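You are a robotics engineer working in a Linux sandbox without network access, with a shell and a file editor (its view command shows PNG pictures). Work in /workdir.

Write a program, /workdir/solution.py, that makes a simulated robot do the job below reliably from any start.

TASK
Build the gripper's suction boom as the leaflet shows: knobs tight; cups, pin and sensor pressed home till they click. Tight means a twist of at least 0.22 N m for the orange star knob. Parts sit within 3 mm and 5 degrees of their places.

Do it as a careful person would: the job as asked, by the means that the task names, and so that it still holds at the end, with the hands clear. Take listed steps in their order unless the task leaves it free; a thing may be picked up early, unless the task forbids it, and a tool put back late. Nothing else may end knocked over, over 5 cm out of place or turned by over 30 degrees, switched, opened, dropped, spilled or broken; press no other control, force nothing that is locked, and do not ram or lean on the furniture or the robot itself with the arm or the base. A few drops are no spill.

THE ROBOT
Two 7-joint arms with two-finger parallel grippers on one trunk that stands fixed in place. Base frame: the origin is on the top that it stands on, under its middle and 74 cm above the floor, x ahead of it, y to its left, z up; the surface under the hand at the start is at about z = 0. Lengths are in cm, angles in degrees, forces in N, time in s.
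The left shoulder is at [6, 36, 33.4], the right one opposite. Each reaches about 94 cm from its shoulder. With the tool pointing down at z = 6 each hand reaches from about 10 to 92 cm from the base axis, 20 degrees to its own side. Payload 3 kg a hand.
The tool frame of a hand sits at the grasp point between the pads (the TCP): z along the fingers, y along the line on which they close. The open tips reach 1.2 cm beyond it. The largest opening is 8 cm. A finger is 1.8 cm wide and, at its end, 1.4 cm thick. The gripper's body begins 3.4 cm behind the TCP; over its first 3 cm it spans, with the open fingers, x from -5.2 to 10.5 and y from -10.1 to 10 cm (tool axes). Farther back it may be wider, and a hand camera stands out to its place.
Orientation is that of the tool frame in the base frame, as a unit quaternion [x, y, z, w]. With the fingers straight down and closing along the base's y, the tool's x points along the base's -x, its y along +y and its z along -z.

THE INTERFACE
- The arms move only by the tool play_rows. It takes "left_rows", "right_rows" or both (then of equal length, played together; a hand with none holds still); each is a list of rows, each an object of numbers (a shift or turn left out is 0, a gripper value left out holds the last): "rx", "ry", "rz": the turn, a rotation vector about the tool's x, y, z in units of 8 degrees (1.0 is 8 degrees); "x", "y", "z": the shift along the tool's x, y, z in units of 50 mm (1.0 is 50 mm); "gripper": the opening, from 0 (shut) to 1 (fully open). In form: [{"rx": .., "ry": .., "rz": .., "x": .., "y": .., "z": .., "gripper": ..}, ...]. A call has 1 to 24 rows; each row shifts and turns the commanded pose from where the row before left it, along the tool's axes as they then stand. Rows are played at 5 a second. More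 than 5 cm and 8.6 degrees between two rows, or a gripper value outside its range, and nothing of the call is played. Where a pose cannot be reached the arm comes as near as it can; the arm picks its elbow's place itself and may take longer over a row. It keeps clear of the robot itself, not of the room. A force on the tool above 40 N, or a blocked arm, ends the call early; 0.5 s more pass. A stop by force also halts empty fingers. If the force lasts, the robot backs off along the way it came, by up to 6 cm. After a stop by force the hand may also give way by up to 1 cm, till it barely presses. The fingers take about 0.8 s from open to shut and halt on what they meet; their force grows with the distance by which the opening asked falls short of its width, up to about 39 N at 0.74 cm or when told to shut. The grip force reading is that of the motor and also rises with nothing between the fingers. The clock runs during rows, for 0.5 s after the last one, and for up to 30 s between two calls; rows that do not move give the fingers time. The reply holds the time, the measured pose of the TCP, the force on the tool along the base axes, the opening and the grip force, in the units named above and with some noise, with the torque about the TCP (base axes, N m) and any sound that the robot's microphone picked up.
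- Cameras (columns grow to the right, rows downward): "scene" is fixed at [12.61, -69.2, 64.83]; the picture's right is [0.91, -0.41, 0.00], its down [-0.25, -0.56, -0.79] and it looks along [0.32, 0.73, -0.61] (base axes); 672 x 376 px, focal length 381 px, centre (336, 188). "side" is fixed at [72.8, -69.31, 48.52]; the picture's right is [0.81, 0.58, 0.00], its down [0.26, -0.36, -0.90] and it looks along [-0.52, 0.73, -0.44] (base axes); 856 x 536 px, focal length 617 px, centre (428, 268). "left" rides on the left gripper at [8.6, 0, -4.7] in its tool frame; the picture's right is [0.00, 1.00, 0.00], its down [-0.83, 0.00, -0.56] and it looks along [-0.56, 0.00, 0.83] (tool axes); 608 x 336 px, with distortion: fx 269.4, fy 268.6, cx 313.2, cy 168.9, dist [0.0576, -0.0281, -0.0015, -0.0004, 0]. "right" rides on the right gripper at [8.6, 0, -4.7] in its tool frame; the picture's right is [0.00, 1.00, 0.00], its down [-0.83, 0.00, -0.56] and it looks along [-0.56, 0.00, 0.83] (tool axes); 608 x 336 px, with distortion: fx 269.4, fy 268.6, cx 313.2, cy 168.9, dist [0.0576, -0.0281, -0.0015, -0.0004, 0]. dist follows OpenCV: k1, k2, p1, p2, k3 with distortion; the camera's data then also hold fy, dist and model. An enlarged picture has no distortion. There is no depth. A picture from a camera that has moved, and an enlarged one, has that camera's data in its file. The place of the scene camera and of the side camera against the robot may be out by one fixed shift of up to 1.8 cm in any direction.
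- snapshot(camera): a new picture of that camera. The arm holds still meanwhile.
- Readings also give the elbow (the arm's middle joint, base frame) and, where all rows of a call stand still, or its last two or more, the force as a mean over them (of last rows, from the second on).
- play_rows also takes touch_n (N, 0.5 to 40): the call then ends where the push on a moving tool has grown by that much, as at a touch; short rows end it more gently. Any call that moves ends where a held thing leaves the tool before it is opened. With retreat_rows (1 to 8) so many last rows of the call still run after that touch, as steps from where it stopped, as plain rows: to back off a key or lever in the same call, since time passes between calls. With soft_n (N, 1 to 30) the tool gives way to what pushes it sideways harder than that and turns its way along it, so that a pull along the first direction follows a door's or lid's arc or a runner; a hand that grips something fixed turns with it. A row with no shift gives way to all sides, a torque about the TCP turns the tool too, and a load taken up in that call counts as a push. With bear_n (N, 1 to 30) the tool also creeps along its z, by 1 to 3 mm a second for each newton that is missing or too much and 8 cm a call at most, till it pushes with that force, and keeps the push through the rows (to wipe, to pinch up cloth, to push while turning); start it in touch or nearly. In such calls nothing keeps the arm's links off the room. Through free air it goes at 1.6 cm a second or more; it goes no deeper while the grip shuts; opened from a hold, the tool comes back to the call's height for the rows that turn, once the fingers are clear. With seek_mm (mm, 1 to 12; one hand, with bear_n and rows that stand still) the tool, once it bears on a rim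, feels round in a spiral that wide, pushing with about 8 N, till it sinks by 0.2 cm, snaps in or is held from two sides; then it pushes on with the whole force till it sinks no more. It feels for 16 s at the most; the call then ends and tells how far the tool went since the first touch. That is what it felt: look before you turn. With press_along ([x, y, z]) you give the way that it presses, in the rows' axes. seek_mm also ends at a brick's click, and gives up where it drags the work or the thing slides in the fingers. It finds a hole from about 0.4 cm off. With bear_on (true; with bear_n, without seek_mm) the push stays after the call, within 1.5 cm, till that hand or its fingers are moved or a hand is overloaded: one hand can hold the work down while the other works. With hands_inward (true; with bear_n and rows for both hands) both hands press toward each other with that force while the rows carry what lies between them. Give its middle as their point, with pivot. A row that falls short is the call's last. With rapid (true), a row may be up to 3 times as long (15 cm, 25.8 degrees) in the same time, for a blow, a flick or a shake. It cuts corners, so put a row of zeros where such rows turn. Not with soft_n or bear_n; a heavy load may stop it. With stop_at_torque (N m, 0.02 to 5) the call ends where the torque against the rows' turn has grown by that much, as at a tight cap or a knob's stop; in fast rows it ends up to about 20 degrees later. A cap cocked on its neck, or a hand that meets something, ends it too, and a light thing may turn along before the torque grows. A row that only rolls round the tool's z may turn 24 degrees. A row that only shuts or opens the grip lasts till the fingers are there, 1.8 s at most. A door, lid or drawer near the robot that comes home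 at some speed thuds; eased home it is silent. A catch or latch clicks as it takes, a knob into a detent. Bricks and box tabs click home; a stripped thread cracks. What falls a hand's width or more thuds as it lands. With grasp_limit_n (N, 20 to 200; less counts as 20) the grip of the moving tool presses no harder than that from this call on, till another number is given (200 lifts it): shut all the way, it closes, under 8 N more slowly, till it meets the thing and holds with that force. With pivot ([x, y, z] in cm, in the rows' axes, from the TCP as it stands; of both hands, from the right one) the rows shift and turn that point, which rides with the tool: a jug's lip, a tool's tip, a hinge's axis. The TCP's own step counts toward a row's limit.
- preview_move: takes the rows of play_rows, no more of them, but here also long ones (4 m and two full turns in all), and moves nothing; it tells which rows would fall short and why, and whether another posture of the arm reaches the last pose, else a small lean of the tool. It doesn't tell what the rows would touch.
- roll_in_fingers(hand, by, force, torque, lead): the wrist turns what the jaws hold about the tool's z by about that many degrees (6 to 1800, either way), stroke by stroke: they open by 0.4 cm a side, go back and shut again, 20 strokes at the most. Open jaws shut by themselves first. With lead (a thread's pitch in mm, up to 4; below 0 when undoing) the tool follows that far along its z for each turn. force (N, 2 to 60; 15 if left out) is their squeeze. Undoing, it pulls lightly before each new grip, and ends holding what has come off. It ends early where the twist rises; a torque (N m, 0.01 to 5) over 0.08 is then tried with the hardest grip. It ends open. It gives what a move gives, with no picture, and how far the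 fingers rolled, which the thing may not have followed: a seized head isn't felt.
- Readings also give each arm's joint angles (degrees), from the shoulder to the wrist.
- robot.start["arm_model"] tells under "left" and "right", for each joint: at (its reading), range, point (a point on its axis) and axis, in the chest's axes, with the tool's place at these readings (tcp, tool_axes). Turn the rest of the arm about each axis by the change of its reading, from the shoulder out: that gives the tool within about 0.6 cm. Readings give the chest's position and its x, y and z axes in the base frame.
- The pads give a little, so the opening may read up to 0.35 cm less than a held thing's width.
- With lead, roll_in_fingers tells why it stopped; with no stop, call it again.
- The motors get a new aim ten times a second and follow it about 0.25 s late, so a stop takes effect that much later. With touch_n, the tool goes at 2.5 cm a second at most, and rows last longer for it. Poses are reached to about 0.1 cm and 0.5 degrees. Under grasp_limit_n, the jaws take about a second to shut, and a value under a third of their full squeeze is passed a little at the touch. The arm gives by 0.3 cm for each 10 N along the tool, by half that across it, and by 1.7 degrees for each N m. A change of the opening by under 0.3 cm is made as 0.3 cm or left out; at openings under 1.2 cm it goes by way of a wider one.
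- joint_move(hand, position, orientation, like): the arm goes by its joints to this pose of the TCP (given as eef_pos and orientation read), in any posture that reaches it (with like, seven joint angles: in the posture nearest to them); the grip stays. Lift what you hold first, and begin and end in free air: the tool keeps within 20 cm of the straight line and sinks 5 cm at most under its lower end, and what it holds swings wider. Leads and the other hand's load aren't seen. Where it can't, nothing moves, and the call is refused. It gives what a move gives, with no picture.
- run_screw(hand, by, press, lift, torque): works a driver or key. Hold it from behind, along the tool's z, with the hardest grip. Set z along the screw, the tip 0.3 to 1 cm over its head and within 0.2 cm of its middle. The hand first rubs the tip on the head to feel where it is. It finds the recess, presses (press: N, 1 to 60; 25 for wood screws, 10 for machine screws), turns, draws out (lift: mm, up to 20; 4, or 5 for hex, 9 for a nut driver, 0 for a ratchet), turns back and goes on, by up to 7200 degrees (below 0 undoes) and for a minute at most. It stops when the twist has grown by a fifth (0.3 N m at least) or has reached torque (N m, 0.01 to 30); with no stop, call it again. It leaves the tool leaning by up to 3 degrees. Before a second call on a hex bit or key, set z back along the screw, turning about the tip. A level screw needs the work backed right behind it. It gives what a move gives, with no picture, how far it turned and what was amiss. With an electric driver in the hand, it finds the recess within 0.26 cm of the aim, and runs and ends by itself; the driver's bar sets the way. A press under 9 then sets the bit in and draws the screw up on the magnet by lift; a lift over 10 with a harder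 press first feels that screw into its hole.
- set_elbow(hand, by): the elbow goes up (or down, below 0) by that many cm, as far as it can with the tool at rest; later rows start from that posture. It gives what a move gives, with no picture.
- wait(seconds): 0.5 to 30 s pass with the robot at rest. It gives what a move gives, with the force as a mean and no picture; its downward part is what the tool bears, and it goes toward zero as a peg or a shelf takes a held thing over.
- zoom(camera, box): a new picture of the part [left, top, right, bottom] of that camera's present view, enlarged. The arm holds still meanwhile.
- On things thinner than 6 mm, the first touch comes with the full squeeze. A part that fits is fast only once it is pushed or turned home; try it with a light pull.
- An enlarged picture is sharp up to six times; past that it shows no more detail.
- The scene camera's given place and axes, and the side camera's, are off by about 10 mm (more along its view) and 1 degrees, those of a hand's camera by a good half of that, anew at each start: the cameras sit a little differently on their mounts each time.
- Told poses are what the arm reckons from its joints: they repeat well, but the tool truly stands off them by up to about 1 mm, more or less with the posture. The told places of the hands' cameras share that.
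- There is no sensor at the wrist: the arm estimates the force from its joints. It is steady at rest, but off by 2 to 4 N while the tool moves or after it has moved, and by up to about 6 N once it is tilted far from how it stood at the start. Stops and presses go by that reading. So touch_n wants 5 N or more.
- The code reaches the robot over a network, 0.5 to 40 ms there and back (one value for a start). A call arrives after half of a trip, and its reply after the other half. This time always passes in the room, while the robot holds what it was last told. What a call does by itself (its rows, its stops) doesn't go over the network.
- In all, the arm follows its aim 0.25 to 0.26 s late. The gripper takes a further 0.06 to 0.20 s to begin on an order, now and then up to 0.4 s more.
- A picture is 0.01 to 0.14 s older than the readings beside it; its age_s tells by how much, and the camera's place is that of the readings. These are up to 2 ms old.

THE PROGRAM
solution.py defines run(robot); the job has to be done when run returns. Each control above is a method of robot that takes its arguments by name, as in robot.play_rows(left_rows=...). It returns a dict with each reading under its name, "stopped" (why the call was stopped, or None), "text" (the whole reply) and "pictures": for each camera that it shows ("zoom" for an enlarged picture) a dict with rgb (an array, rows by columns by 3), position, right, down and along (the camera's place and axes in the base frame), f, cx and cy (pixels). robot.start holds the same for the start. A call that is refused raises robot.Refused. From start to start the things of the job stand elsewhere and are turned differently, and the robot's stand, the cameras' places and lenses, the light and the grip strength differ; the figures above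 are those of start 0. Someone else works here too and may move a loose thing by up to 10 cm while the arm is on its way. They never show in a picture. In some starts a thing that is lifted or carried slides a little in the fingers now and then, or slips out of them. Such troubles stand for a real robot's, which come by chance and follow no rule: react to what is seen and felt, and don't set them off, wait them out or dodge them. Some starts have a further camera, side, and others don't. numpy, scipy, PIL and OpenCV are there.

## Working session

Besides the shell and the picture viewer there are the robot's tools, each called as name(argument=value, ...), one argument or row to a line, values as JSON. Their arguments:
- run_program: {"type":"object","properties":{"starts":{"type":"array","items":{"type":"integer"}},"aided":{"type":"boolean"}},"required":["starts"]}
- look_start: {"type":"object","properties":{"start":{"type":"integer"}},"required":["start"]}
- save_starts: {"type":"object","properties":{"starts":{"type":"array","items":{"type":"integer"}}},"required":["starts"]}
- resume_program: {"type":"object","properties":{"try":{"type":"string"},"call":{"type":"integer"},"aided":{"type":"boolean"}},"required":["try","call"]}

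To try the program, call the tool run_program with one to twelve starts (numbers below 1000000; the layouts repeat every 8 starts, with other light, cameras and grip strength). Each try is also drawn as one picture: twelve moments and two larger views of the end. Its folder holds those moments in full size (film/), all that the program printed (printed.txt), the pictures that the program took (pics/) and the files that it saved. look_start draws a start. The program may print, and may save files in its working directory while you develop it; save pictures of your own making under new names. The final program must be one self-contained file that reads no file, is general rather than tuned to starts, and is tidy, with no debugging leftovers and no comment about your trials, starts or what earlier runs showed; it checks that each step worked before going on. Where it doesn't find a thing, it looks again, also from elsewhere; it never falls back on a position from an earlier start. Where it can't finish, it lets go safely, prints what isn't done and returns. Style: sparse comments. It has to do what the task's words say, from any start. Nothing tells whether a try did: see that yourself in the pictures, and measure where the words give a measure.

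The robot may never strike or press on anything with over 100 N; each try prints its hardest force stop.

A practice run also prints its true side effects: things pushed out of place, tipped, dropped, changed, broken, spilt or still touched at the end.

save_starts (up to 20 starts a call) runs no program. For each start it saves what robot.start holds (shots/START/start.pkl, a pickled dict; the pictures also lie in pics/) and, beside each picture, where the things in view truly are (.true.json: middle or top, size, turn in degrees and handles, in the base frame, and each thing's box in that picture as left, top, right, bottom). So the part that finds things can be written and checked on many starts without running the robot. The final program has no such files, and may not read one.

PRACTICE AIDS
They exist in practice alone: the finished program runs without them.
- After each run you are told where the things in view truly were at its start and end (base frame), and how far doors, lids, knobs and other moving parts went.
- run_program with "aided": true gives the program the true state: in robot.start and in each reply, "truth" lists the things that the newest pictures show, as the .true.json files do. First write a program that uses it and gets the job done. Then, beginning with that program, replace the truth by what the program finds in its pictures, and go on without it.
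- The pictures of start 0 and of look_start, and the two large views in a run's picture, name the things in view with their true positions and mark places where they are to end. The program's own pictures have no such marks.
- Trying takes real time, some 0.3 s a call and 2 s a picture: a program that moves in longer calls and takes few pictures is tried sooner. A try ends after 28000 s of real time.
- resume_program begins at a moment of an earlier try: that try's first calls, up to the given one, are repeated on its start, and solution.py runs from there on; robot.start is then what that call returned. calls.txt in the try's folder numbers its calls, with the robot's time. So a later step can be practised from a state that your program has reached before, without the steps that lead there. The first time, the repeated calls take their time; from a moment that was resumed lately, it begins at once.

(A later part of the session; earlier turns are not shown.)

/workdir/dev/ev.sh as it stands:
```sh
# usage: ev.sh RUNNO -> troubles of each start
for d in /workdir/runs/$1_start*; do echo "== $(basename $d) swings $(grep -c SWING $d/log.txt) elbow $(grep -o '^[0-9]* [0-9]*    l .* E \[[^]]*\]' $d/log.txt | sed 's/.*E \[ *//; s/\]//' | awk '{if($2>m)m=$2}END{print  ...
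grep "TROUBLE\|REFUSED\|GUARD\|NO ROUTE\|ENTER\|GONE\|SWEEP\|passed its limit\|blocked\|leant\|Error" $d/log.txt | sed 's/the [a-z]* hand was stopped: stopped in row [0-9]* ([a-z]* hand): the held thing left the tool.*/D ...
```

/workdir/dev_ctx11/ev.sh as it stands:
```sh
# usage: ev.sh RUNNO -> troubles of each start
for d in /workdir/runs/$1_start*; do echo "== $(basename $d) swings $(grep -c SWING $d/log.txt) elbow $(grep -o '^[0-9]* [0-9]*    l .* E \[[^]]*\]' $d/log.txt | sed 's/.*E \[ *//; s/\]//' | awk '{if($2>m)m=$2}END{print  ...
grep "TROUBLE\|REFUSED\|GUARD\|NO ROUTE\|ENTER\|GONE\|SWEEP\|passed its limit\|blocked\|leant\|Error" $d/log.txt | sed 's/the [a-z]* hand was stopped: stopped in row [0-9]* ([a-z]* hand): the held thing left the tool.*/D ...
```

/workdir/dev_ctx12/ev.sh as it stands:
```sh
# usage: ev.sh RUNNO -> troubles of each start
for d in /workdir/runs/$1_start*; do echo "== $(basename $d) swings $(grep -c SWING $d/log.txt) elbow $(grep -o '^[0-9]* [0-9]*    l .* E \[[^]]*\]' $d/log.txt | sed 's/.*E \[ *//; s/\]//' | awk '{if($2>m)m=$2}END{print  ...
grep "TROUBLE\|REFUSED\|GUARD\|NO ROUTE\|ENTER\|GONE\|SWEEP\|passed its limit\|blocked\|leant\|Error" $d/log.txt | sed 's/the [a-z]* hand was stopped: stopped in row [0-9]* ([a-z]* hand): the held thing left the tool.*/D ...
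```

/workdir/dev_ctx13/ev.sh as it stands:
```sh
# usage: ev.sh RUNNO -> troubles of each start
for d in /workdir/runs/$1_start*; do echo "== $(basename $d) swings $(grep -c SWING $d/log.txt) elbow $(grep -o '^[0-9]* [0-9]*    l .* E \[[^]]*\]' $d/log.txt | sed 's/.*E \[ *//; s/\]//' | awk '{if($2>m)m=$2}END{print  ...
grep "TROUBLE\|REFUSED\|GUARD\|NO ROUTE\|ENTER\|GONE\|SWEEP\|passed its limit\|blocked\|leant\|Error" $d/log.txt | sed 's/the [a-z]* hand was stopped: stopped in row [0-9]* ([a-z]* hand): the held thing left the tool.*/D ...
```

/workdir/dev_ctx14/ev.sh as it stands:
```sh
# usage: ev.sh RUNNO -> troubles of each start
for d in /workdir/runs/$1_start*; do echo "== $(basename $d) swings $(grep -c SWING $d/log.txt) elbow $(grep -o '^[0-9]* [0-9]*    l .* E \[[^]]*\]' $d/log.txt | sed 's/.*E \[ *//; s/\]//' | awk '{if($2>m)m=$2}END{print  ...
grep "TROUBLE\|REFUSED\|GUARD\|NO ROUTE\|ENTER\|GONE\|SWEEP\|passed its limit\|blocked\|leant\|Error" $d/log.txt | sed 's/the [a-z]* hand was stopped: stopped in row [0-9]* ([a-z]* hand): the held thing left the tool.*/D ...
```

run_program(
  starts=[94,95,96,97,98,99,100,101,102,103,104,105],
  aided=false,
)

```text
start 94: the program ran to its end; ended at 2358 s after 1547 calls; force stops 1, the hardest at 40 N; side effects: none; picture: runs/053_start94/film.png
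truly, at the start (base frame, cm): black cup arm middle [17.4, 19.3, 3.7], turned -123.0 degrees; yellow stem spring middle [43.0, 18.6, 1.7], turned -92.0 degrees; black cup arm middle [30.5, 23.6, 3.7], turned -68.0 degrees; yellow stem spring middle [46.7, 27.1, 1.7], turned -101.0 degrees; black cup arm middle [31.8, 34.4, 3.7], turned -79.0 degrees; yellow stem spring middle [51.8, 28.9, 1.7], turned -115.0 degrees; red locator block middle [32.3, -33.4, 1.5], turned -88.0 degrees; blue bellows cup middle [43.0, -29.0, 2.9], turned -90.0 degrees; blue bellows cup middle [43.0, -37.0, 2.9], turned -90.0 degrees; blue bellows cup middle [43.0, -45.0, 2.9], turned -90.0 degrees; tall locating pin middle [26.0, -47.0, 5.6], turned -90.0 degrees; orange-tipped sensor middle [32.0, -47.0, 4.6], turned -90.0 degrees; orange star knob middle [34.1, -3.4, 1.2], turned -84.0 degrees; orange star knob middle [42.3, 6.7, 1.2], turned -87.0 degrees; orange star knob middle [39.9, -6.1, 1.2], turned -92.0 degrees; orange star knob middle [45.7, -5.9, 1.2], turned -115.0 degrees
truly, at the end (base frame, cm): black cup arm middle [32.3, -23.5, 8.9], turned -90.0 degrees; yellow stem spring middle [35.0, -23.5, 9.9], turned -122.0 degrees; black cup arm middle [32.3, 9.6, 8.9], turned -90.0 degrees; yellow stem spring middle [25.1, -12.6, 9.9], turned -177.0 degrees; black cup arm middle [27.7, -12.5, 8.9], turned 90.0 degrees; yellow stem spring middle [35.1, 9.5, 9.9], turned -129.0 degrees; red locator block middle [30.0, -1.5, 6.7], turned -90.0 degrees; blue bellows cup middle [35.0, -23.5, 13.7], turned -75.0 degrees; blue bellows cup middle [25.0, -12.5, 13.7], turned -45.0 degrees; blue bellows cup middle [35.0, 9.5, 13.7], turned -35.0 degrees; tall locating pin middle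 [25.0, -1.5, 12.2], turned 15.0 degrees; orange-tipped sensor middle [35.0, -1.5, 11.2], turned 14.0 degrees; orange star knob middle [30.0, 9.5, 9.4], turned -92.0 degrees; orange star knob middle [30.0, -1.5, 9.4], turned -47.0 degrees; orange star knob middle [30.0, -23.5, 9.4], turned 29.0 degrees; orange star knob middle [30.0, -12.5, 9.4], turned 169.0 degrees
The boom is built.

start 95: the program ran to its end; ended at 2065 s after 1310 calls; force stops 0; side effects: none; picture: runs/053_start95/film.png
truly, at the start (base frame, cm): black cup arm middle [21.7, 30.0, 3.7], turned -91.0 degrees; yellow stem spring middle [38.8, 27.3, 1.7], turned -87.0 degrees; black cup arm middle [25.1, 39.1, 3.7], turned -93.0 degrees; yellow stem spring middle [49.7, 36.0, 1.7], turned -117.0 degrees; black cup arm middle [31.6, 46.8, 3.7], turned -64.0 degrees; yellow stem spring middle [47.1, 30.5, 1.7], turned -76.0 degrees; red locator block middle [28.5, -27.2, 1.5], turned -68.0 degrees; blue bellows cup middle [43.0, -19.0, 2.9], turned -90.0 degrees; blue bellows cup middle [43.0, -27.0, 2.9], turned -90.0 degrees; blue bellows cup middle [43.0, -35.0, 2.9], turned -90.0 degrees; tall locating pin middle [26.0, -37.0, 5.6], turned -90.0 degrees; orange-tipped sensor middle [32.0, -37.0, 4.6], turned -90.0 degrees; orange star knob middle [42.2, 22.7, 1.2], turned -82.0 degrees; orange star knob middle [33.6, 14.2, 1.2], turned -71.0 degrees; orange star knob middle [36.4, 7.8, 1.2], turned -97.0 degrees; orange star knob middle [36.8, -7.4, 1.2], turned -116.0 degrees
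truly, at the end (base frame, cm): black cup arm middle [32.3, -13.5, 8.9], turned -90.0 degrees; yellow stem spring middle [34.9, -13.5, 9.9], turned -57.0 degrees; black cup arm middle [27.7, -2.5, 8.9], turned 90.0 degrees; yellow stem spring middle [35.0, 19.5, 9.9], turned -117.0 degrees; black cup arm middle [32.3, 19.5, 8.9], turned -90.0 degrees; yellow stem spring middle [25.0, -2.5, 9.9], turned -152.0 degrees; red locator block middle [30.0, 8.4, 6.7], turned -90.0 degrees; blue bellows cup middle [35.0, -13.5, 13.7], turned -135.0 degrees; blue bellows cup middle [25.0, -2.5, 13.7], turned -76.0 degrees; blue bellows cup middle [35.0, 19.5, 13.7], turned -30.0 degrees; tall locating pin middle [25.0, 8.5, 12.2], turned -75.0 degrees; orange-tipped sensor middle [35.0, 8.4, 11.2], turned 16.0 degrees; orange star knob middle [30.0, -13.5, 9.4], turned 88.0 degrees; orange star knob middle [30.0, -2.5, 9.4], turned 145.0 degrees; orange star knob middle [30.0, 19.5, 9.4], turned 147.0 degrees; orange star knob middle [30.0, 8.5, 9.4], turned -34.0 degrees
The boom is built.

start 96: the program ran to its end; ended at 1955 s after 1248 calls; force stops 0; side effects: none; picture: runs/053_start96/film.png
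truly, at the start (base frame, cm): black cup arm middle [29.6, 30.5, 3.7], turned -88.0 degrees; yellow stem spring middle [41.3, 29.7, 1.7], turned -90.0 degrees; black cup arm middle [29.9, 38.3, 3.7], turned -87.0 degrees; yellow stem spring middle [40.6, 36.2, 1.7], turned -73.0 degrees; black cup arm middle [40.3, 50.4, 3.7], turned -60.0 degrees; yellow stem spring middle [44.6, 39.7, 1.7], turned -78.0 degrees; red locator block middle [26.0, -28.3, 1.5], turned -91.0 degrees; blue bellows cup middle [43.0, -19.0, 2.9], turned -90.0 degrees; blue bellows cup middle [43.0, -27.0, 2.9], turned -90.0 degrees; blue bellows cup middle [43.0, -35.0, 2.9], turned -90.0 degrees; tall locating pin middle [26.0, -37.0, 5.6], turned -90.0 degrees; orange-tipped sensor middle [32.0, -37.0, 4.6], turned -90.0 degrees; orange star knob middle [45.7, 20.9, 1.2], turned -68.0 degrees; orange star knob middle [38.1, -1.1, 1.2], turned -70.0 degrees; orange star knob middle [38.9, 16.4, 1.2], turned -90.0 degrees; orange star knob middle [47.0, 9.4, 1.2], turned -112.0 degrees
truly, at the end (base frame, cm): black cup arm middle [32.3, -13.5, 8.9], turned -90.0 degrees; yellow stem spring middle [35.1, -13.5, 9.9], turned -120.0 degrees; black cup arm middle [27.7, -2.5, 8.9], turned 90.0 degrees; yellow stem spring middle [25.0, -2.5, 9.9], turned -162.0 degrees; black cup arm middle [32.3, 19.4, 8.9], turned -90.0 degrees; yellow stem spring middle [35.1, 19.4, 9.9], turned -108.0 degrees; red locator block middle [30.0, 8.5, 6.7], turned -90.0 degrees; blue bellows cup middle [35.0, -13.5, 13.7], turned -135.0 degrees; blue bellows cup middle [25.0, -2.5, 13.7], turned -75.0 degrees; blue bellows cup middle [35.0, 19.4, 13.7], turned -30.0 degrees; tall locating pin middle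 [25.0, 8.5, 12.2], turned -78.0 degrees; orange-tipped sensor middle [35.0, 8.5, 11.2], turned 16.0 degrees; orange star knob middle [30.0, -2.5, 9.4], turned -155.0 degrees; orange star knob middle [30.0, 19.5, 9.4], turned -94.0 degrees; orange star knob middle [30.0, 8.5, 9.4], turned -155.0 degrees; orange star knob middle [30.0, -13.5, 9.4], turned 84.0 degrees
The boom is built.

start 97: the program ran to its end; ended at 2007 s after 1323 calls; force stops 0; side effects: none; picture: runs/053_start97/film.png
truly, at the start (base frame, cm): black cup arm middle [26.8, 48.5, 3.7], turned -79.0 degrees; yellow stem spring middle [35.2, 40.4, 1.7], turned -66.0 degrees; black cup arm middle [12.0, 51.4, 3.7], turned -98.0 degrees; yellow stem spring middle [35.3, 46.1, 1.7], turned -71.0 degrees; black cup arm middle [20.0, 60.3, 3.7], turned -61.0 degrees; yellow stem spring middle [35.6, 60.7, 1.7], turned -94.0 degrees; red locator block middle [24.0, -10.5, 1.5], turned -114.0 degrees; blue bellows cup middle [38.0, -4.0, 2.9], turned -90.0 degrees; blue bellows cup middle [38.0, -12.0, 2.9], turned -90.0 degrees; blue bellows cup middle [38.0, -20.0, 2.9], turned -90.0 degrees; tall locating pin middle [21.0, -22.0, 5.6], turned -90.0 degrees; orange-tipped sensor middle [27.0, -22.0, 4.6], turned -90.0 degrees; orange star knob middle [39.1, 33.3, 1.2], turned -100.0 degrees; orange star knob middle [29.1, 15.1, 1.2], turned -127.0 degrees; orange star knob middle [32.4, 31.9, 1.2], turned -70.0 degrees; orange star knob middle [32.4, 5.8, 1.2], turned -121.0 degrees
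truly, at the end (base frame, cm): black cup arm middle [22.7, 12.5, 8.9], turned 90.0 degrees; yellow stem spring middle [30.1, 1.5, 9.9], turned 161.0 degrees; black cup arm middle [27.3, 1.5, 8.9], turned -90.0 degrees; yellow stem spring middle [20.0, 12.5, 9.9], turned -100.0 degrees; black cup arm middle [27.3, 34.5, 8.9], turned -90.0 degrees; yellow stem spring middle [30.0, 34.5, 9.9], turned -125.0 degrees; red locator block middle [25.0, 23.6, 6.7], turned -90.0 degrees; blue bellows cup middle [30.0, 1.5, 13.7], turned -120.0 degrees; blue bellows cup middle [20.0, 12.5, 13.7], turned -60.0 degrees; blue bellows cup middle [30.0, 34.5, 13.7], turned -45.0 degrees; tall locating pin middle [20.0, 23.5, 12.3], turned -135.0 degrees; orange-tipped sensor middle [30.0, 23.6, 11.2], turned 75.0 degrees; orange star knob middle [25.0, 1.5, 9.4], turned 37.0 degrees; orange star knob middle [25.0, 12.5, 9.4], turned 149.0 degrees; orange star knob middle [25.0, 34.5, 9.4], turned -137.0 degrees; orange star knob middle [25.0, 23.5, 9.4], turned 103.0 degrees
The boom is built.

start 98: the program ran to its end; ended at 2960 s after 1840 calls; force stops 1, the hardest at 40 N; side effects: none; picture: runs/053_start98/film.png
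truly, at the start (base frame, cm): black cup arm middle [29.2, 33.1, 3.7], turned -96.0 degrees; yellow stem spring middle [50.0, 24.2, 1.7], turned -117.0 degrees; black cup arm middle [24.5, 40.8, 3.7], turned -93.0 degrees; yellow stem spring middle [48.3, 33.0, 1.7], turned -63.0 degrees; black cup arm middle [34.3, 49.0, 3.7], turned -103.0 degrees; yellow stem spring middle [47.5, 42.1, 1.7], turned -62.0 degrees; red locator block middle [28.7, -28.5, 1.5], turned -85.0 degrees; blue bellows cup middle [43.0, -19.0, 2.9], turned -90.0 degrees; blue bellows cup middle [43.0, -27.0, 2.9], turned -90.0 degrees; blue bellows cup middle [43.0, -35.0, 2.9], turned -90.0 degrees; tall locating pin middle [26.0, -37.0, 5.6], turned -90.0 degrees; orange-tipped sensor middle [32.0, -37.0, 4.6], turned -90.0 degrees; orange star knob middle [36.7, 9.4, 1.2], turned -123.0 degrees; orange star knob middle [44.0, 12.4, 1.2], turned -106.0 degrees; orange star knob middle [38.8, 0.6, 1.2], turned -110.0 degrees; orange star knob middle [36.6, -7.3, 1.2], turned -126.0 degrees
truly, at the end (base frame, cm): black cup arm middle [27.7, -2.5, 8.9], turned 89.0 degrees; yellow stem spring middle [35.1, -13.5, 9.9], turned 138.0 degrees; black cup arm middle [32.3, -13.5, 8.9], turned -91.0 degrees; yellow stem spring middle [35.0, 19.5, 9.9], turned -63.0 degrees; black cup arm middle [32.4, 19.5, 8.9], turned -90.0 degrees; yellow stem spring middle [25.1, -2.5, 9.9], turned -166.0 degrees; red locator block middle [30.0, 8.5, 6.7], turned -90.0 degrees; blue bellows cup middle [35.0, -13.5, 13.7], turned -135.0 degrees; blue bellows cup middle [25.0, -2.5, 13.7], turned -76.0 degrees; blue bellows cup middle [35.1, 19.5, 13.7], turned -30.0 degrees; tall locating pin middle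 [25.0, 8.5, 12.2], turned -77.0 degrees; orange-tipped sensor middle [35.0, 8.4, 11.2], turned 16.0 degrees; orange star knob middle [30.0, -2.5, 9.4], turned 89.0 degrees; orange star knob middle [30.0, 8.5, 9.4], turned -31.0 degrees; orange star knob middle [30.0, -13.5, 9.4], turned -169.0 degrees; orange star knob middle [30.0, 19.5, 9.4], turned -90.0 degrees
The boom is built.

start 99: the program ran to its end; ended at 1931 s after 1231 calls; force stops 0; side effects: none; picture: runs/053_start99/film.png
truly, at the start (base frame, cm): black cup arm middle [30.4, 40.5, 3.7], turned -93.0 degrees; yellow stem spring middle [46.1, 37.7, 1.7], turned -50.0 degrees; black cup arm middle [25.5, 50.2, 3.7], turned -94.0 degrees; yellow stem spring middle [34.1, 46.9, 1.7], turned -63.0 degrees; black cup arm middle [31.4, 58.1, 3.7], turned -64.0 degrees; yellow stem spring middle [40.6, 54.6, 1.7], turned -107.0 degrees; red locator block middle [15.3, -15.1, 1.5], turned -105.0 degrees; blue bellows cup middle [43.0, -9.0, 2.9], turned -90.0 degrees; blue bellows cup middle [43.0, -17.0, 2.9], turned -90.0 degrees; blue bellows cup middle [43.0, -25.0, 2.9], turned -90.0 degrees; tall locating pin middle [26.0, -27.0, 5.6], turned -90.0 degrees; orange-tipped sensor middle [32.0, -27.0, 4.6], turned -90.0 degrees; orange star knob middle [35.3, 24.3, 1.2], turned -90.0 degrees; orange star knob middle [42.5, 26.4, 1.2], turned -52.0 degrees; orange star knob middle [45.8, 20.2, 1.2], turned -69.0 degrees; orange star knob middle [46.4, 10.3, 1.2], turned -108.0 degrees
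truly, at the end (base frame, cm): black cup arm middle [32.3, -3.5, 8.9], turned -90.0 degrees; yellow stem spring middle [25.1, 7.5, 9.9], turned -155.0 degrees; black cup arm middle [27.7, 7.5, 8.9], turned 90.0 degrees; yellow stem spring middle [35.0, -3.5, 9.9], turned 145.0 degrees; black cup arm middle [32.3, 29.5, 8.9], turned -90.0 degrees; yellow stem spring middle [34.9, 29.5, 9.9], turned -137.0 degrees; red locator block middle [30.0, 18.5, 6.7], turned -90.0 degrees; blue bellows cup middle [35.0, -3.5, 13.7], turned -135.0 degrees; blue bellows cup middle [25.0, 7.5, 13.7], turned -105.0 degrees; blue bellows cup middle [35.0, 29.5, 13.7], turned -74.0 degrees; tall locating pin middle [25.0, 18.5, 12.3], turned -119.0 degrees; orange-tipped sensor middle [35.0, 18.5, 11.2], turned -15.0 degrees; orange star knob middle [30.0, 18.5, 9.4], turned 140.0 degrees; orange star knob middle [30.0, -3.5, 9.4], turned -106.0 degrees; orange star knob middle [30.0, 7.5, 9.4], turned 93.0 degrees; orange star knob middle [30.0, 29.5, 9.4], turned 15.0 degrees
The boom is built.

start 100: the program ran to its end; ended at 2348 s after 1496 calls; force stops 0; side effects: none; picture: runs/053_start100/film.png
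truly, at the start (base frame, cm): black cup arm middle [25.9, 38.2, 3.7], turned -96.0 degrees; yellow stem spring middle [42.8, 29.1, 1.7], turned -74.0 degrees; black cup arm middle [29.2, 44.0, 3.7], turned -90.0 degrees; yellow stem spring middle [35.6, 35.2, 1.7], turned -80.0 degrees; black cup arm middle [19.2, 49.9, 3.7], turned -97.0 degrees; yellow stem spring middle [40.9, 38.5, 1.7], turned -127.0 degrees; red locator block middle [26.1, -22.2, 1.5], turned -111.0 degrees; blue bellows cup middle [43.0, -14.0, 2.9], turned -90.0 degrees; blue bellows cup middle [43.0, -22.0, 2.9], turned -90.0 degrees; blue bellows cup middle [43.0, -30.0, 2.9], turned -90.0 degrees; tall locating pin middle [26.0, -32.0, 5.6], turned -90.0 degrees; orange-tipped sensor middle [32.0, -32.0, 4.6], turned -90.0 degrees; orange star knob middle [38.1, 16.6, 1.2], turned -110.0 degrees; orange star knob middle [38.8, 5.2, 1.2], turned -73.0 degrees; orange star knob middle [41.2, 22.8, 1.2], turned -118.0 degrees; orange star knob middle [33.9, -1.9, 1.2], turned -117.0 degrees
truly, at the end (base frame, cm): black cup arm middle [27.7, 2.5, 8.9], turned 90.0 degrees; yellow stem spring middle [25.0, 2.5, 9.9], turned 106.0 degrees; black cup arm middle [32.3, 24.5, 8.9], turned -90.0 degrees; yellow stem spring middle [35.0, -8.6, 9.9], turned -111.0 degrees; black cup arm middle [32.3, -8.5, 8.9], turned -91.0 degrees; yellow stem spring middle [35.1, 24.6, 9.9], turned -142.0 degrees; red locator block middle [30.0, 13.5, 6.7], turned -89.0 degrees; blue bellows cup middle [35.0, -8.5, 13.7], turned -136.0 degrees; blue bellows cup middle [25.0, 2.5, 13.7], turned -75.0 degrees; blue bellows cup middle [35.0, 24.5, 13.7], turned -45.0 degrees; tall locating pin middle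 [25.0, 13.5, 12.2], turned -100.0 degrees; orange-tipped sensor middle [35.0, 13.6, 11.2], turned 0.0 degrees; orange star knob middle [30.0, 2.5, 9.4], turned -94.0 degrees; orange star knob middle [30.0, -8.5, 9.4], turned -157.0 degrees; orange star knob middle [30.0, 13.5, 9.4], turned 25.0 degrees; orange star knob middle [30.0, 24.5, 9.4], turned 27.0 degrees
The boom is built.

start 101: the program ran to its end; ended at 1928 s after 1219 calls; force stops 0; side effects: none; picture: runs/053_start101/film.png
truly, at the start (base frame, cm): black cup arm middle [17.7, 21.8, 3.7], turned -59.0 degrees; yellow stem spring middle [39.2, 21.0, 1.7], turned -70.0 degrees; black cup arm middle [30.6, 22.5, 3.7], turned -90.0 degrees; yellow stem spring middle [45.6, 18.6, 1.7], turned -88.0 degrees; black cup arm middle [35.7, 40.3, 3.7], turned -96.0 degrees; yellow stem spring middle [32.1, 34.8, 1.7], turned -59.0 degrees; red locator block middle [28.1, -38.5, 1.5], turned -96.0 degrees; blue bellows cup middle [43.0, -29.0, 2.9], turned -90.0 degrees; blue bellows cup middle [43.0, -37.0, 2.9], turned -90.0 degrees; blue bellows cup middle [43.0, -45.0, 2.9], turned -90.0 degrees; tall locating pin middle [26.0, -47.0, 5.6], turned -90.0 degrees; orange-tipped sensor middle [32.0, -47.0, 4.6], turned -90.0 degrees; orange star knob middle [41.5, 12.4, 1.2], turned -113.0 degrees; orange star knob middle [37.1, -4.5, 1.2], turned -93.0 degrees; orange star knob middle [43.2, 2.2, 1.2], turned -56.0 degrees; orange star knob middle [43.5, -9.4, 1.2], turned -110.0 degrees
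truly, at the end (base frame, cm): black cup arm middle [32.3, -23.6, 8.9], turned -90.0 degrees; yellow stem spring middle [35.1, 9.5, 9.9], turned -25.0 degrees; black cup arm middle [27.7, -12.5, 8.9], turned 90.0 degrees; yellow stem spring middle [25.1, -12.5, 9.9], turned 166.0 degrees; black cup arm middle [32.3, 9.5, 8.9], turned -90.0 degrees; yellow stem spring middle [35.1, -23.6, 9.9], turned 153.0 degrees; red locator block middle [30.0, -1.5, 6.7], turned -90.0 degrees; blue bellows cup middle [35.0, -23.6, 13.7], turned -78.0 degrees; blue bellows cup middle [25.0, -12.5, 13.7], turned -45.0 degrees; blue bellows cup middle [35.0, 9.5, 13.7], turned -30.0 degrees; tall locating pin middle [25.0, -1.5, 12.3], turned 38.0 degrees; orange-tipped sensor middle [35.0, -1.5, 11.2], turned 14.0 degrees; orange star knob middle [30.0, -23.5, 9.4], turned -137.0 degrees; orange star knob middle [30.0, -1.5, 9.4], turned -23.0 degrees; orange star knob middle [30.0, -12.5, 9.4], turned -98.0 degrees; orange star knob middle [30.0, 9.5, 9.4], turned -157.0 degrees
The boom is built.

start 102: the program ran to its end; ended at 2416 s after 1575 calls; force stops 0; side effects: none; picture: runs/053_start102/film.png
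truly, at the start (base frame, cm): black cup arm middle [17.4, 19.3, 3.7], turned -123.0 degrees; yellow stem spring middle [43.0, 18.6, 1.7], turned -92.0 degrees; black cup arm middle [30.5, 23.6, 3.7], turned -68.0 degrees; yellow stem spring middle [46.7, 27.1, 1.7], turned -101.0 degrees; black cup arm middle [31.8, 34.4, 3.7], turned -79.0 degrees; yellow stem spring middle [51.8, 28.9, 1.7], turned -115.0 degrees; red locator block middle [32.3, -33.4, 1.5], turned -88.0 degrees; blue bellows cup middle [43.0, -29.0, 2.9], turned -90.0 degrees; blue bellows cup middle [43.0, -37.0, 2.9], turned -90.0 degrees; blue bellows cup middle [43.0, -45.0, 2.9], turned -90.0 degrees; tall locating pin middle [26.0, -47.0, 5.6], turned -90.0 degrees; orange-tipped sensor middle [32.0, -47.0, 4.6], turned -90.0 degrees; orange star knob middle [34.1, -3.4, 1.2], turned -84.0 degrees; orange star knob middle [42.3, 6.7, 1.2], turned -87.0 degrees; orange star knob middle [39.9, -6.1, 1.2], turned -92.0 degrees; orange star knob middle [45.7, -5.9, 1.2], turned -115.0 degrees
truly, at the end (base frame, cm): black cup arm middle [32.3, -23.5, 8.9], turned -90.0 degrees; yellow stem spring middle [35.1, -23.5, 9.9], turned -123.0 degrees; black cup arm middle [32.3, 9.6, 8.9], turned -90.0 degrees; yellow stem spring middle [25.0, -12.6, 9.9], turned -177.0 degrees; black cup arm middle [27.7, -12.6, 8.9], turned 90.0 degrees; yellow stem spring middle [35.1, 9.5, 9.9], turned -129.0 degrees; red locator block middle [30.0, -1.4, 6.7], turned -90.0 degrees; blue bellows cup middle [35.0, -23.5, 13.7], turned -77.0 degrees; blue bellows cup middle [25.0, -12.6, 13.7], turned -45.0 degrees; blue bellows cup middle [35.0, 9.6, 13.7], turned -30.0 degrees; tall locating pin middle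 [25.1, -1.4, 12.2], turned 15.0 degrees; orange-tipped sensor middle [35.0, -1.4, 11.2], turned -176.0 degrees; orange star knob middle [30.0, 9.5, 9.4], turned -93.0 degrees; orange star knob middle [30.0, -12.5, 9.4], turned 34.0 degrees; orange star knob middle [30.0, -23.5, 9.4], turned -93.0 degrees; orange star knob middle [30.0, -1.5, 9.4], turned -17.0 degrees
The boom is built.

start 103: the program ran to its end; ended at 2648 s after 1742 calls; force stops 0; side effects: none; picture: runs/053_start103/film.png
truly, at the start (base frame, cm): black cup arm middle [21.7, 30.0, 3.7], turned -91.0 degrees; yellow stem spring middle [38.8, 27.3, 1.7], turned -87.0 degrees; black cup arm middle [25.1, 39.1, 3.7], turned -93.0 degrees; yellow stem spring middle [49.7, 36.0, 1.7], turned -117.0 degrees; black cup arm middle [31.6, 46.8, 3.7], turned -64.0 degrees; yellow stem spring middle [47.1, 30.5, 1.7], turned -76.0 degrees; red locator block middle [28.5, -27.2, 1.5], turned -68.0 degrees; blue bellows cup middle [43.0, -19.0, 2.9], turned -90.0 degrees; blue bellows cup middle [43.0, -27.0, 2.9], turned -90.0 degrees; blue bellows cup middle [43.0, -35.0, 2.9], turned -90.0 degrees; tall locating pin middle [26.0, -37.0, 5.6], turned -90.0 degrees; orange-tipped sensor middle [32.0, -37.0, 4.6], turned -90.0 degrees; orange star knob middle [42.2, 22.7, 1.2], turned -82.0 degrees; orange star knob middle [33.6, 14.2, 1.2], turned -71.0 degrees; orange star knob middle [36.4, 7.8, 1.2], turned -97.0 degrees; orange star knob middle [36.8, -7.4, 1.2], turned -116.0 degrees
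truly, at the end (base frame, cm): black cup arm middle [32.3, -13.6, 8.9], turned -90.0 degrees; yellow stem spring middle [35.0, -13.6, 9.9], turned -103.0 degrees; black cup arm middle [27.7, -2.5, 8.9], turned 90.0 degrees; yellow stem spring middle [35.0, 19.5, 9.9], turned -117.0 degrees; black cup arm middle [32.3, 19.5, 8.9], turned -90.0 degrees; yellow stem spring middle [25.0, -2.5, 9.9], turned -91.0 degrees; red locator block middle [30.0, 8.6, 6.7], turned -90.0 degrees; blue bellows cup middle [35.0, -13.6, 13.7], turned -135.0 degrees; blue bellows cup middle [25.0, -2.5, 13.7], turned -75.0 degrees; blue bellows cup middle [35.0, 19.5, 13.7], turned -30.0 degrees; tall locating pin middle [25.0, 8.7, 12.2], turned -76.0 degrees; orange-tipped sensor middle [35.0, 8.6, 11.2], turned -1.0 degrees; orange star knob middle [30.0, -13.5, 9.4], turned 88.0 degrees; orange star knob middle [30.0, 8.5, 9.4], turned 87.0 degrees; orange star knob middle [30.0, -2.5, 9.4], turned -33.0 degrees; orange star knob middle [30.0, 19.5, 9.4], turned -148.0 degrees
The boom is built.

start 104: the program ran to its end; ended at 1860 s after 1203 calls; force stops 0; side effects: none; picture: runs/053_start104/film.png
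truly, at the start (base frame, cm): black cup arm middle [29.5, 30.5, 3.7], turned -88.0 degrees; yellow stem spring middle [41.3, 29.7, 1.7], turned -90.0 degrees; black cup arm middle [29.9, 38.3, 3.7], turned -87.0 degrees; yellow stem spring middle [40.6, 36.3, 1.7], turned -73.0 degrees; black cup arm middle [40.3, 50.4, 3.7], turned -60.0 degrees; yellow stem spring middle [44.6, 39.7, 1.7], turned -78.0 degrees; red locator block middle [26.0, -28.3, 1.5], turned -91.0 degrees; blue bellows cup middle [43.0, -19.0, 2.9], turned -90.0 degrees; blue bellows cup middle [43.0, -27.0, 2.9], turned -90.0 degrees; blue bellows cup middle [43.0, -35.0, 2.9], turned -90.0 degrees; tall locating pin middle [26.0, -37.0, 5.6], turned -90.0 degrees; orange-tipped sensor middle [32.0, -37.0, 4.6], turned -90.0 degrees; orange star knob middle [45.7, 20.9, 1.2], turned -68.0 degrees; orange star knob middle [38.1, -1.1, 1.2], turned -70.0 degrees; orange star knob middle [38.9, 16.4, 1.2], turned -90.0 degrees; orange star knob middle [47.0, 9.4, 1.2], turned -112.0 degrees
truly, at the end (base frame, cm): black cup arm middle [32.3, -13.5, 8.9], turned -90.0 degrees; yellow stem spring middle [35.0, -13.5, 9.9], turned -120.0 degrees; black cup arm middle [27.7, -2.5, 8.9], turned 90.0 degrees; yellow stem spring middle [25.0, -2.5, 9.9], turned -161.0 degrees; black cup arm middle [32.3, 19.6, 8.9], turned -90.0 degrees; yellow stem spring middle [35.1, 19.6, 9.9], turned -107.0 degrees; red locator block middle [30.0, 8.5, 6.7], turned -90.0 degrees; blue bellows cup middle [35.0, -13.5, 13.7], turned -135.0 degrees; blue bellows cup middle [25.0, -2.4, 13.7], turned -75.0 degrees; blue bellows cup middle [35.0, 19.6, 13.7], turned -41.0 degrees; tall locating pin middle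 [25.1, 8.5, 12.2], turned -75.0 degrees; orange-tipped sensor middle [35.0, 8.5, 11.2], turned 16.0 degrees; orange star knob middle [30.0, -2.5, 9.4], turned -156.0 degrees; orange star knob middle [30.0, 19.5, 9.4], turned -94.0 degrees; orange star knob middle [30.0, 8.5, 9.4], turned -155.0 degrees; orange star knob middle [30.0, -13.5, 9.4], turned 77.0 degrees
The boom is built.

start 105: the program ran to its end; ended at 2338 s after 1497 calls; force stops 0; side effects: none; picture: runs/053_start105/film.png
truly, at the start (base frame, cm): black cup arm middle [26.8, 48.5, 3.7], turned -79.0 degrees; yellow stem spring middle [35.2, 40.4, 1.7], turned -66.0 degrees; black cup arm middle [12.0, 51.4, 3.7], turned -98.0 degrees; yellow stem spring middle [35.3, 46.1, 1.7], turned -71.0 degrees; black cup arm middle [20.0, 60.2, 3.7], turned -61.0 degrees; yellow stem spring middle [35.6, 60.6, 1.7], turned -94.0 degrees; red locator block middle [24.0, -10.5, 1.5], turned -114.0 degrees; blue bellows cup middle [38.0, -4.0, 2.9], turned -90.0 degrees; blue bellows cup middle [38.0, -12.0, 2.9], turned -90.0 degrees; blue bellows cup middle [38.0, -20.0, 2.9], turned -90.0 degrees; tall locating pin middle [21.0, -22.0, 5.6], turned -90.0 degrees; orange-tipped sensor middle [27.0, -22.0, 4.6], turned -90.0 degrees; orange star knob middle [39.1, 33.3, 1.2], turned -100.0 degrees; orange star knob middle [29.1, 15.1, 1.2], turned -127.0 degrees; orange star knob middle [32.4, 31.9, 1.2], turned -70.0 degrees; orange star knob middle [32.4, 5.7, 1.2], turned -121.0 degrees
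truly, at the end (base frame, cm): black cup arm middle [22.7, 12.5, 8.9], turned 90.0 degrees; yellow stem spring middle [30.0, 1.5, 9.9], turned 161.0 degrees; black cup arm middle [27.3, 1.5, 8.9], turned -90.0 degrees; yellow stem spring middle [20.0, 12.5, 9.9], turned -116.0 degrees; black cup arm middle [27.3, 34.6, 8.9], turned -90.0 degrees; yellow stem spring middle [30.1, 34.5, 9.9], turned -125.0 degrees; red locator block middle [25.0, 23.6, 6.7], turned -90.0 degrees; blue bellows cup middle [30.0, 1.5, 13.7], turned -120.0 degrees; blue bellows cup middle [20.0, 12.5, 13.7], turned -60.0 degrees; blue bellows cup middle [30.0, 34.5, 13.7], turned -44.0 degrees; tall locating pin middle [20.0, 23.5, 12.2], turned -134.0 degrees; orange-tipped sensor middle [30.0, 23.6, 11.2], turned 75.0 degrees; orange star knob middle [25.0, 1.5, 9.4], turned 35.0 degrees; orange star knob middle [25.0, 34.5, 9.4], turned 163.0 degrees; orange star knob middle [25.0, 12.5, 9.4], turned 144.0 degrees; orange star knob middle [25.0, 23.5, 9.4], turned 99.0 degrees
The boom is built.
```

```bash
cd /workdir && sh dev/ev.sh 053 120 12; grep -h TIGHT runs/053_start*/log.txt | awk '{print $4}' | sort -n | sed -n '1p;$p'; grep -c TIGHT runs/053_start*/log.txt | tr '\n' ' '; grep -c "snap" runs/053_start*/log.txt | tr '\n' ' '
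```

```text
== 053_start100 swings 17 elbow 49 1496 2348 END 180.226665456
459 754 TROUBLE the knob has tipped in the fingers
477 785 ENTER knob [49.9  42.09  1.31] None False
967 1641 TROUBLE DROP
979 1652 ENTER spring [42.82 25.39  1.  ] None False
998 1678 TROUBLE DROP
1014 1697 ENTER spring [44.26 32.49  1.  ] None False
1028 1722 TROUBLE the spring was not gripped
1037 1736 ENTER spring [44.28 32.47  1.  ] None False
1067 1782 ENTER spring [45.97 46.12  1.  ] None False
1102 1830 ENTER spring [47.06 48.49  1.61] None False
1442 2262 TROUBLE the pin does not go onto its seat
== 053_start101 swings 14 elbow 43 1219 1928 END 128.790121169
1137 1826 TROUBLE DROP
1161 1857 ENTER pin [ 32.09 -39.89   4.48] None False
== 053_start102 swings 24 elbow 46 1575 2416 END 203.39609069
106 155    r 13 {'touch_n': 6.0} [42.48, -14.7, 4.05] yaw 30 lean 49 F [0.7, -0.6, 0.7] Tz -0.17 op 3.24 43.7 E [ 28 -22
161 231 TROUBLE DROP
173 247 ENTER arm [32.09 35.1   2.36] None False
436 549 TROUBLE the block has been moved
454 585 ENTER block [16.91 14.2   2.13] None False
802 1225 TROUBLE the knob has tipped in the fingers
819 1251 ENTER knob [42.17  6.6   1.31] None False
1372 2138 TROUBLE DROP
1384 2151 ENTER sensor [ 31.92 -46.96   4.19] None False
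1407 2181 TROUBLE DROP
1419 2192 ENTER sensor [ 47.52 -20.13   1.02] None False
1450 2239 ENTER sensor [ 55.64 -39.28   1.02] None False
== 053_start103 swings 26 elbow 51 1742 2648 END 293.123044898
193 200 TROUBLE DROP
205 212 ENTER knob [37.16 12.14  1.53] None False
236 267 ENTER knob [55.9  49.01  1.53] None False
261 309    l 20  [54.35, 49.04, 5.34]  20 (left hand): the arm was blocked {'the left forearm leant on something, up to 
262 311 TROUBLE the left hand was stopped: stopped in row 20 (left hand): the arm was blocked; the commanded pose is now
280 339 ENTER knob [55.87 49.19  1.53] None False
310 388 ENTER knob [54.15 49.12  1.42] None False
347 438 ENTER knob [52.06 48.99  1.25] None False
633 823 TROUBLE DROP
649 840 ENTER knob [40.64  5.08  1.04] None False
690 929 ENTER knob [32.3  41.4   1.53] None False
724 978 ENTER knob [38.27 48.91  1.42] None False
== 053_start104 swings 10 elbow 40 1203 1860 END 117.92020533
== 053_start105 swings 20 elbow 52 1497 2338 END 256.357214589
162 198 TROUBLE DROP
175 218 ENTER knob [43.33 46.27  1.04] None False
197 270 TROUBLE DROP
210 291 ENTER knob [43.94 47.64  1.04] None False
241 361 ENTER knob [51.38 55.87  1.53] None False
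271 416 ENTER knob [51.68 56.26  1.25] None False
486 716 GONE block [ 16.92  -7.33   0.   -23.61   0.  ]
486 716 TROUBLE something has been moved
501 738 ENTER block [12.33 -6.23  2.13] None False
== 053_start94 swings 15 elbow 44 1547 2358 END 217.38010081599998
232 293 TROUBLE DROP
245 308 ENTER arm [15.96  2.3   2.36] None False
341 393    r 10 {'bear_n': 9, 'bear_on': True} [33.63, -32.73, 4.4]  3 (right hand): the force on the tool passed its li
589 792 TROUBLE the knob was not gripped
606 815 ENTER knob [ 43.22 -15.4    1.25] None False
634 855 TROUBLE DROP
646 868 ENTER knob [41.39  9.19  1.53] None False
677 926 ENTER knob [37.17 37.56  1.53] None False
715 993 ENTER knob [38.59 39.36  1.25] None False
1021 1552 TROUBLE DROP
1037 1569 ENTER knob [42.09 -9.04  1.42] None False
1073 1642 ENTER knob [ 56.05 -54.92   1.42] None False
== 053_start95 swings 15 elbow 41 1310 2065 END 138.09482556700002
1050 1712 TROUBLE the spring was not gripped
1072 1738 ENTER spring [39.97 20.63  1.61] None False
1102 1783 ENTER spring [44.11 23.03  1.61] None False
== 053_start96 swings 11 elbow 47 1248 1955 END 133.74020500400002
334 434 TROUBLE DROP
346 450 ENTER arm [32.32 34.48  2.36] None False
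== 053_start97 swings 19 elbow 51 1323 2007 END 139.755515446
== 053_start98 swings 25 elbow 47 1840 2960 END 463.71675599599996
306 386 TROUBLE the left hand cannot get at the block
347 473 TROUBLE DROP
365 500 ENTER block [ 24.37 -23.38   0.87] None False
381 538 TROUBLE the block was not gripped
390 552 ENTER block [ 24.09 -23.95   0.87] None False
392 552 SWEEP block left -45 4.5 [ 24.09 -23.95   0.87] -> [ 18.62 -17.28   0.87] lean 22 [ 26.05 -31.38   8.01] [ 21.55
432 638 ENTER block [ 18.7  -17.97   0.87] None False
489 681 TROUBLE DROP
542 704 ENTER block [ 18.9  -17.81   0.87] None False
580 773 ENTER block [36.1  49.    0.87] None False
615 834 ENTER block [25.55 50.51  0.87] None False
667 918 ENTER block [26.38 49.51  1.8 ] None False
== 053_start99 swings 20 elbow 44 1231 1932 END 119.038492181
89 128 TROUBLE the knob has been moved
115 159 ENTER knob [35.63 15.57  1.25] None False
1885.662169359285
1906.208275430703
runs/053_start100/log.txt:4 runs/053_start101/log.txt:4 runs/053_start102/log.txt:4 runs/053_start103/log.txt:4 runs/053_start104/log.txt:4 runs/053_start105/log.txt:4 runs/053_start94/log.txt:4 runs/053_start95/log.txt:4 runs/053_start96/log.txt:4 runs/053_start97/log.txt:4 runs/053_start98/log.txt:4 runs/053_start99/log.txt:4 runs/053_start100/log.txt:5 runs/053_start101/log.txt:5 runs/053_start102/log.txt:5 runs/053_start103/log.txt:5 runs/053_start104/log.txt:5 runs/053_start105/log.txt:5 runs/053_start94/log.txt:5 runs/053_start95/log.txt:5 runs/053_start96/log.txt:5 runs/053_start97/log.txt:5 runs/053_start98/log.txt:5 runs/053_start99/log.txt:5 
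```

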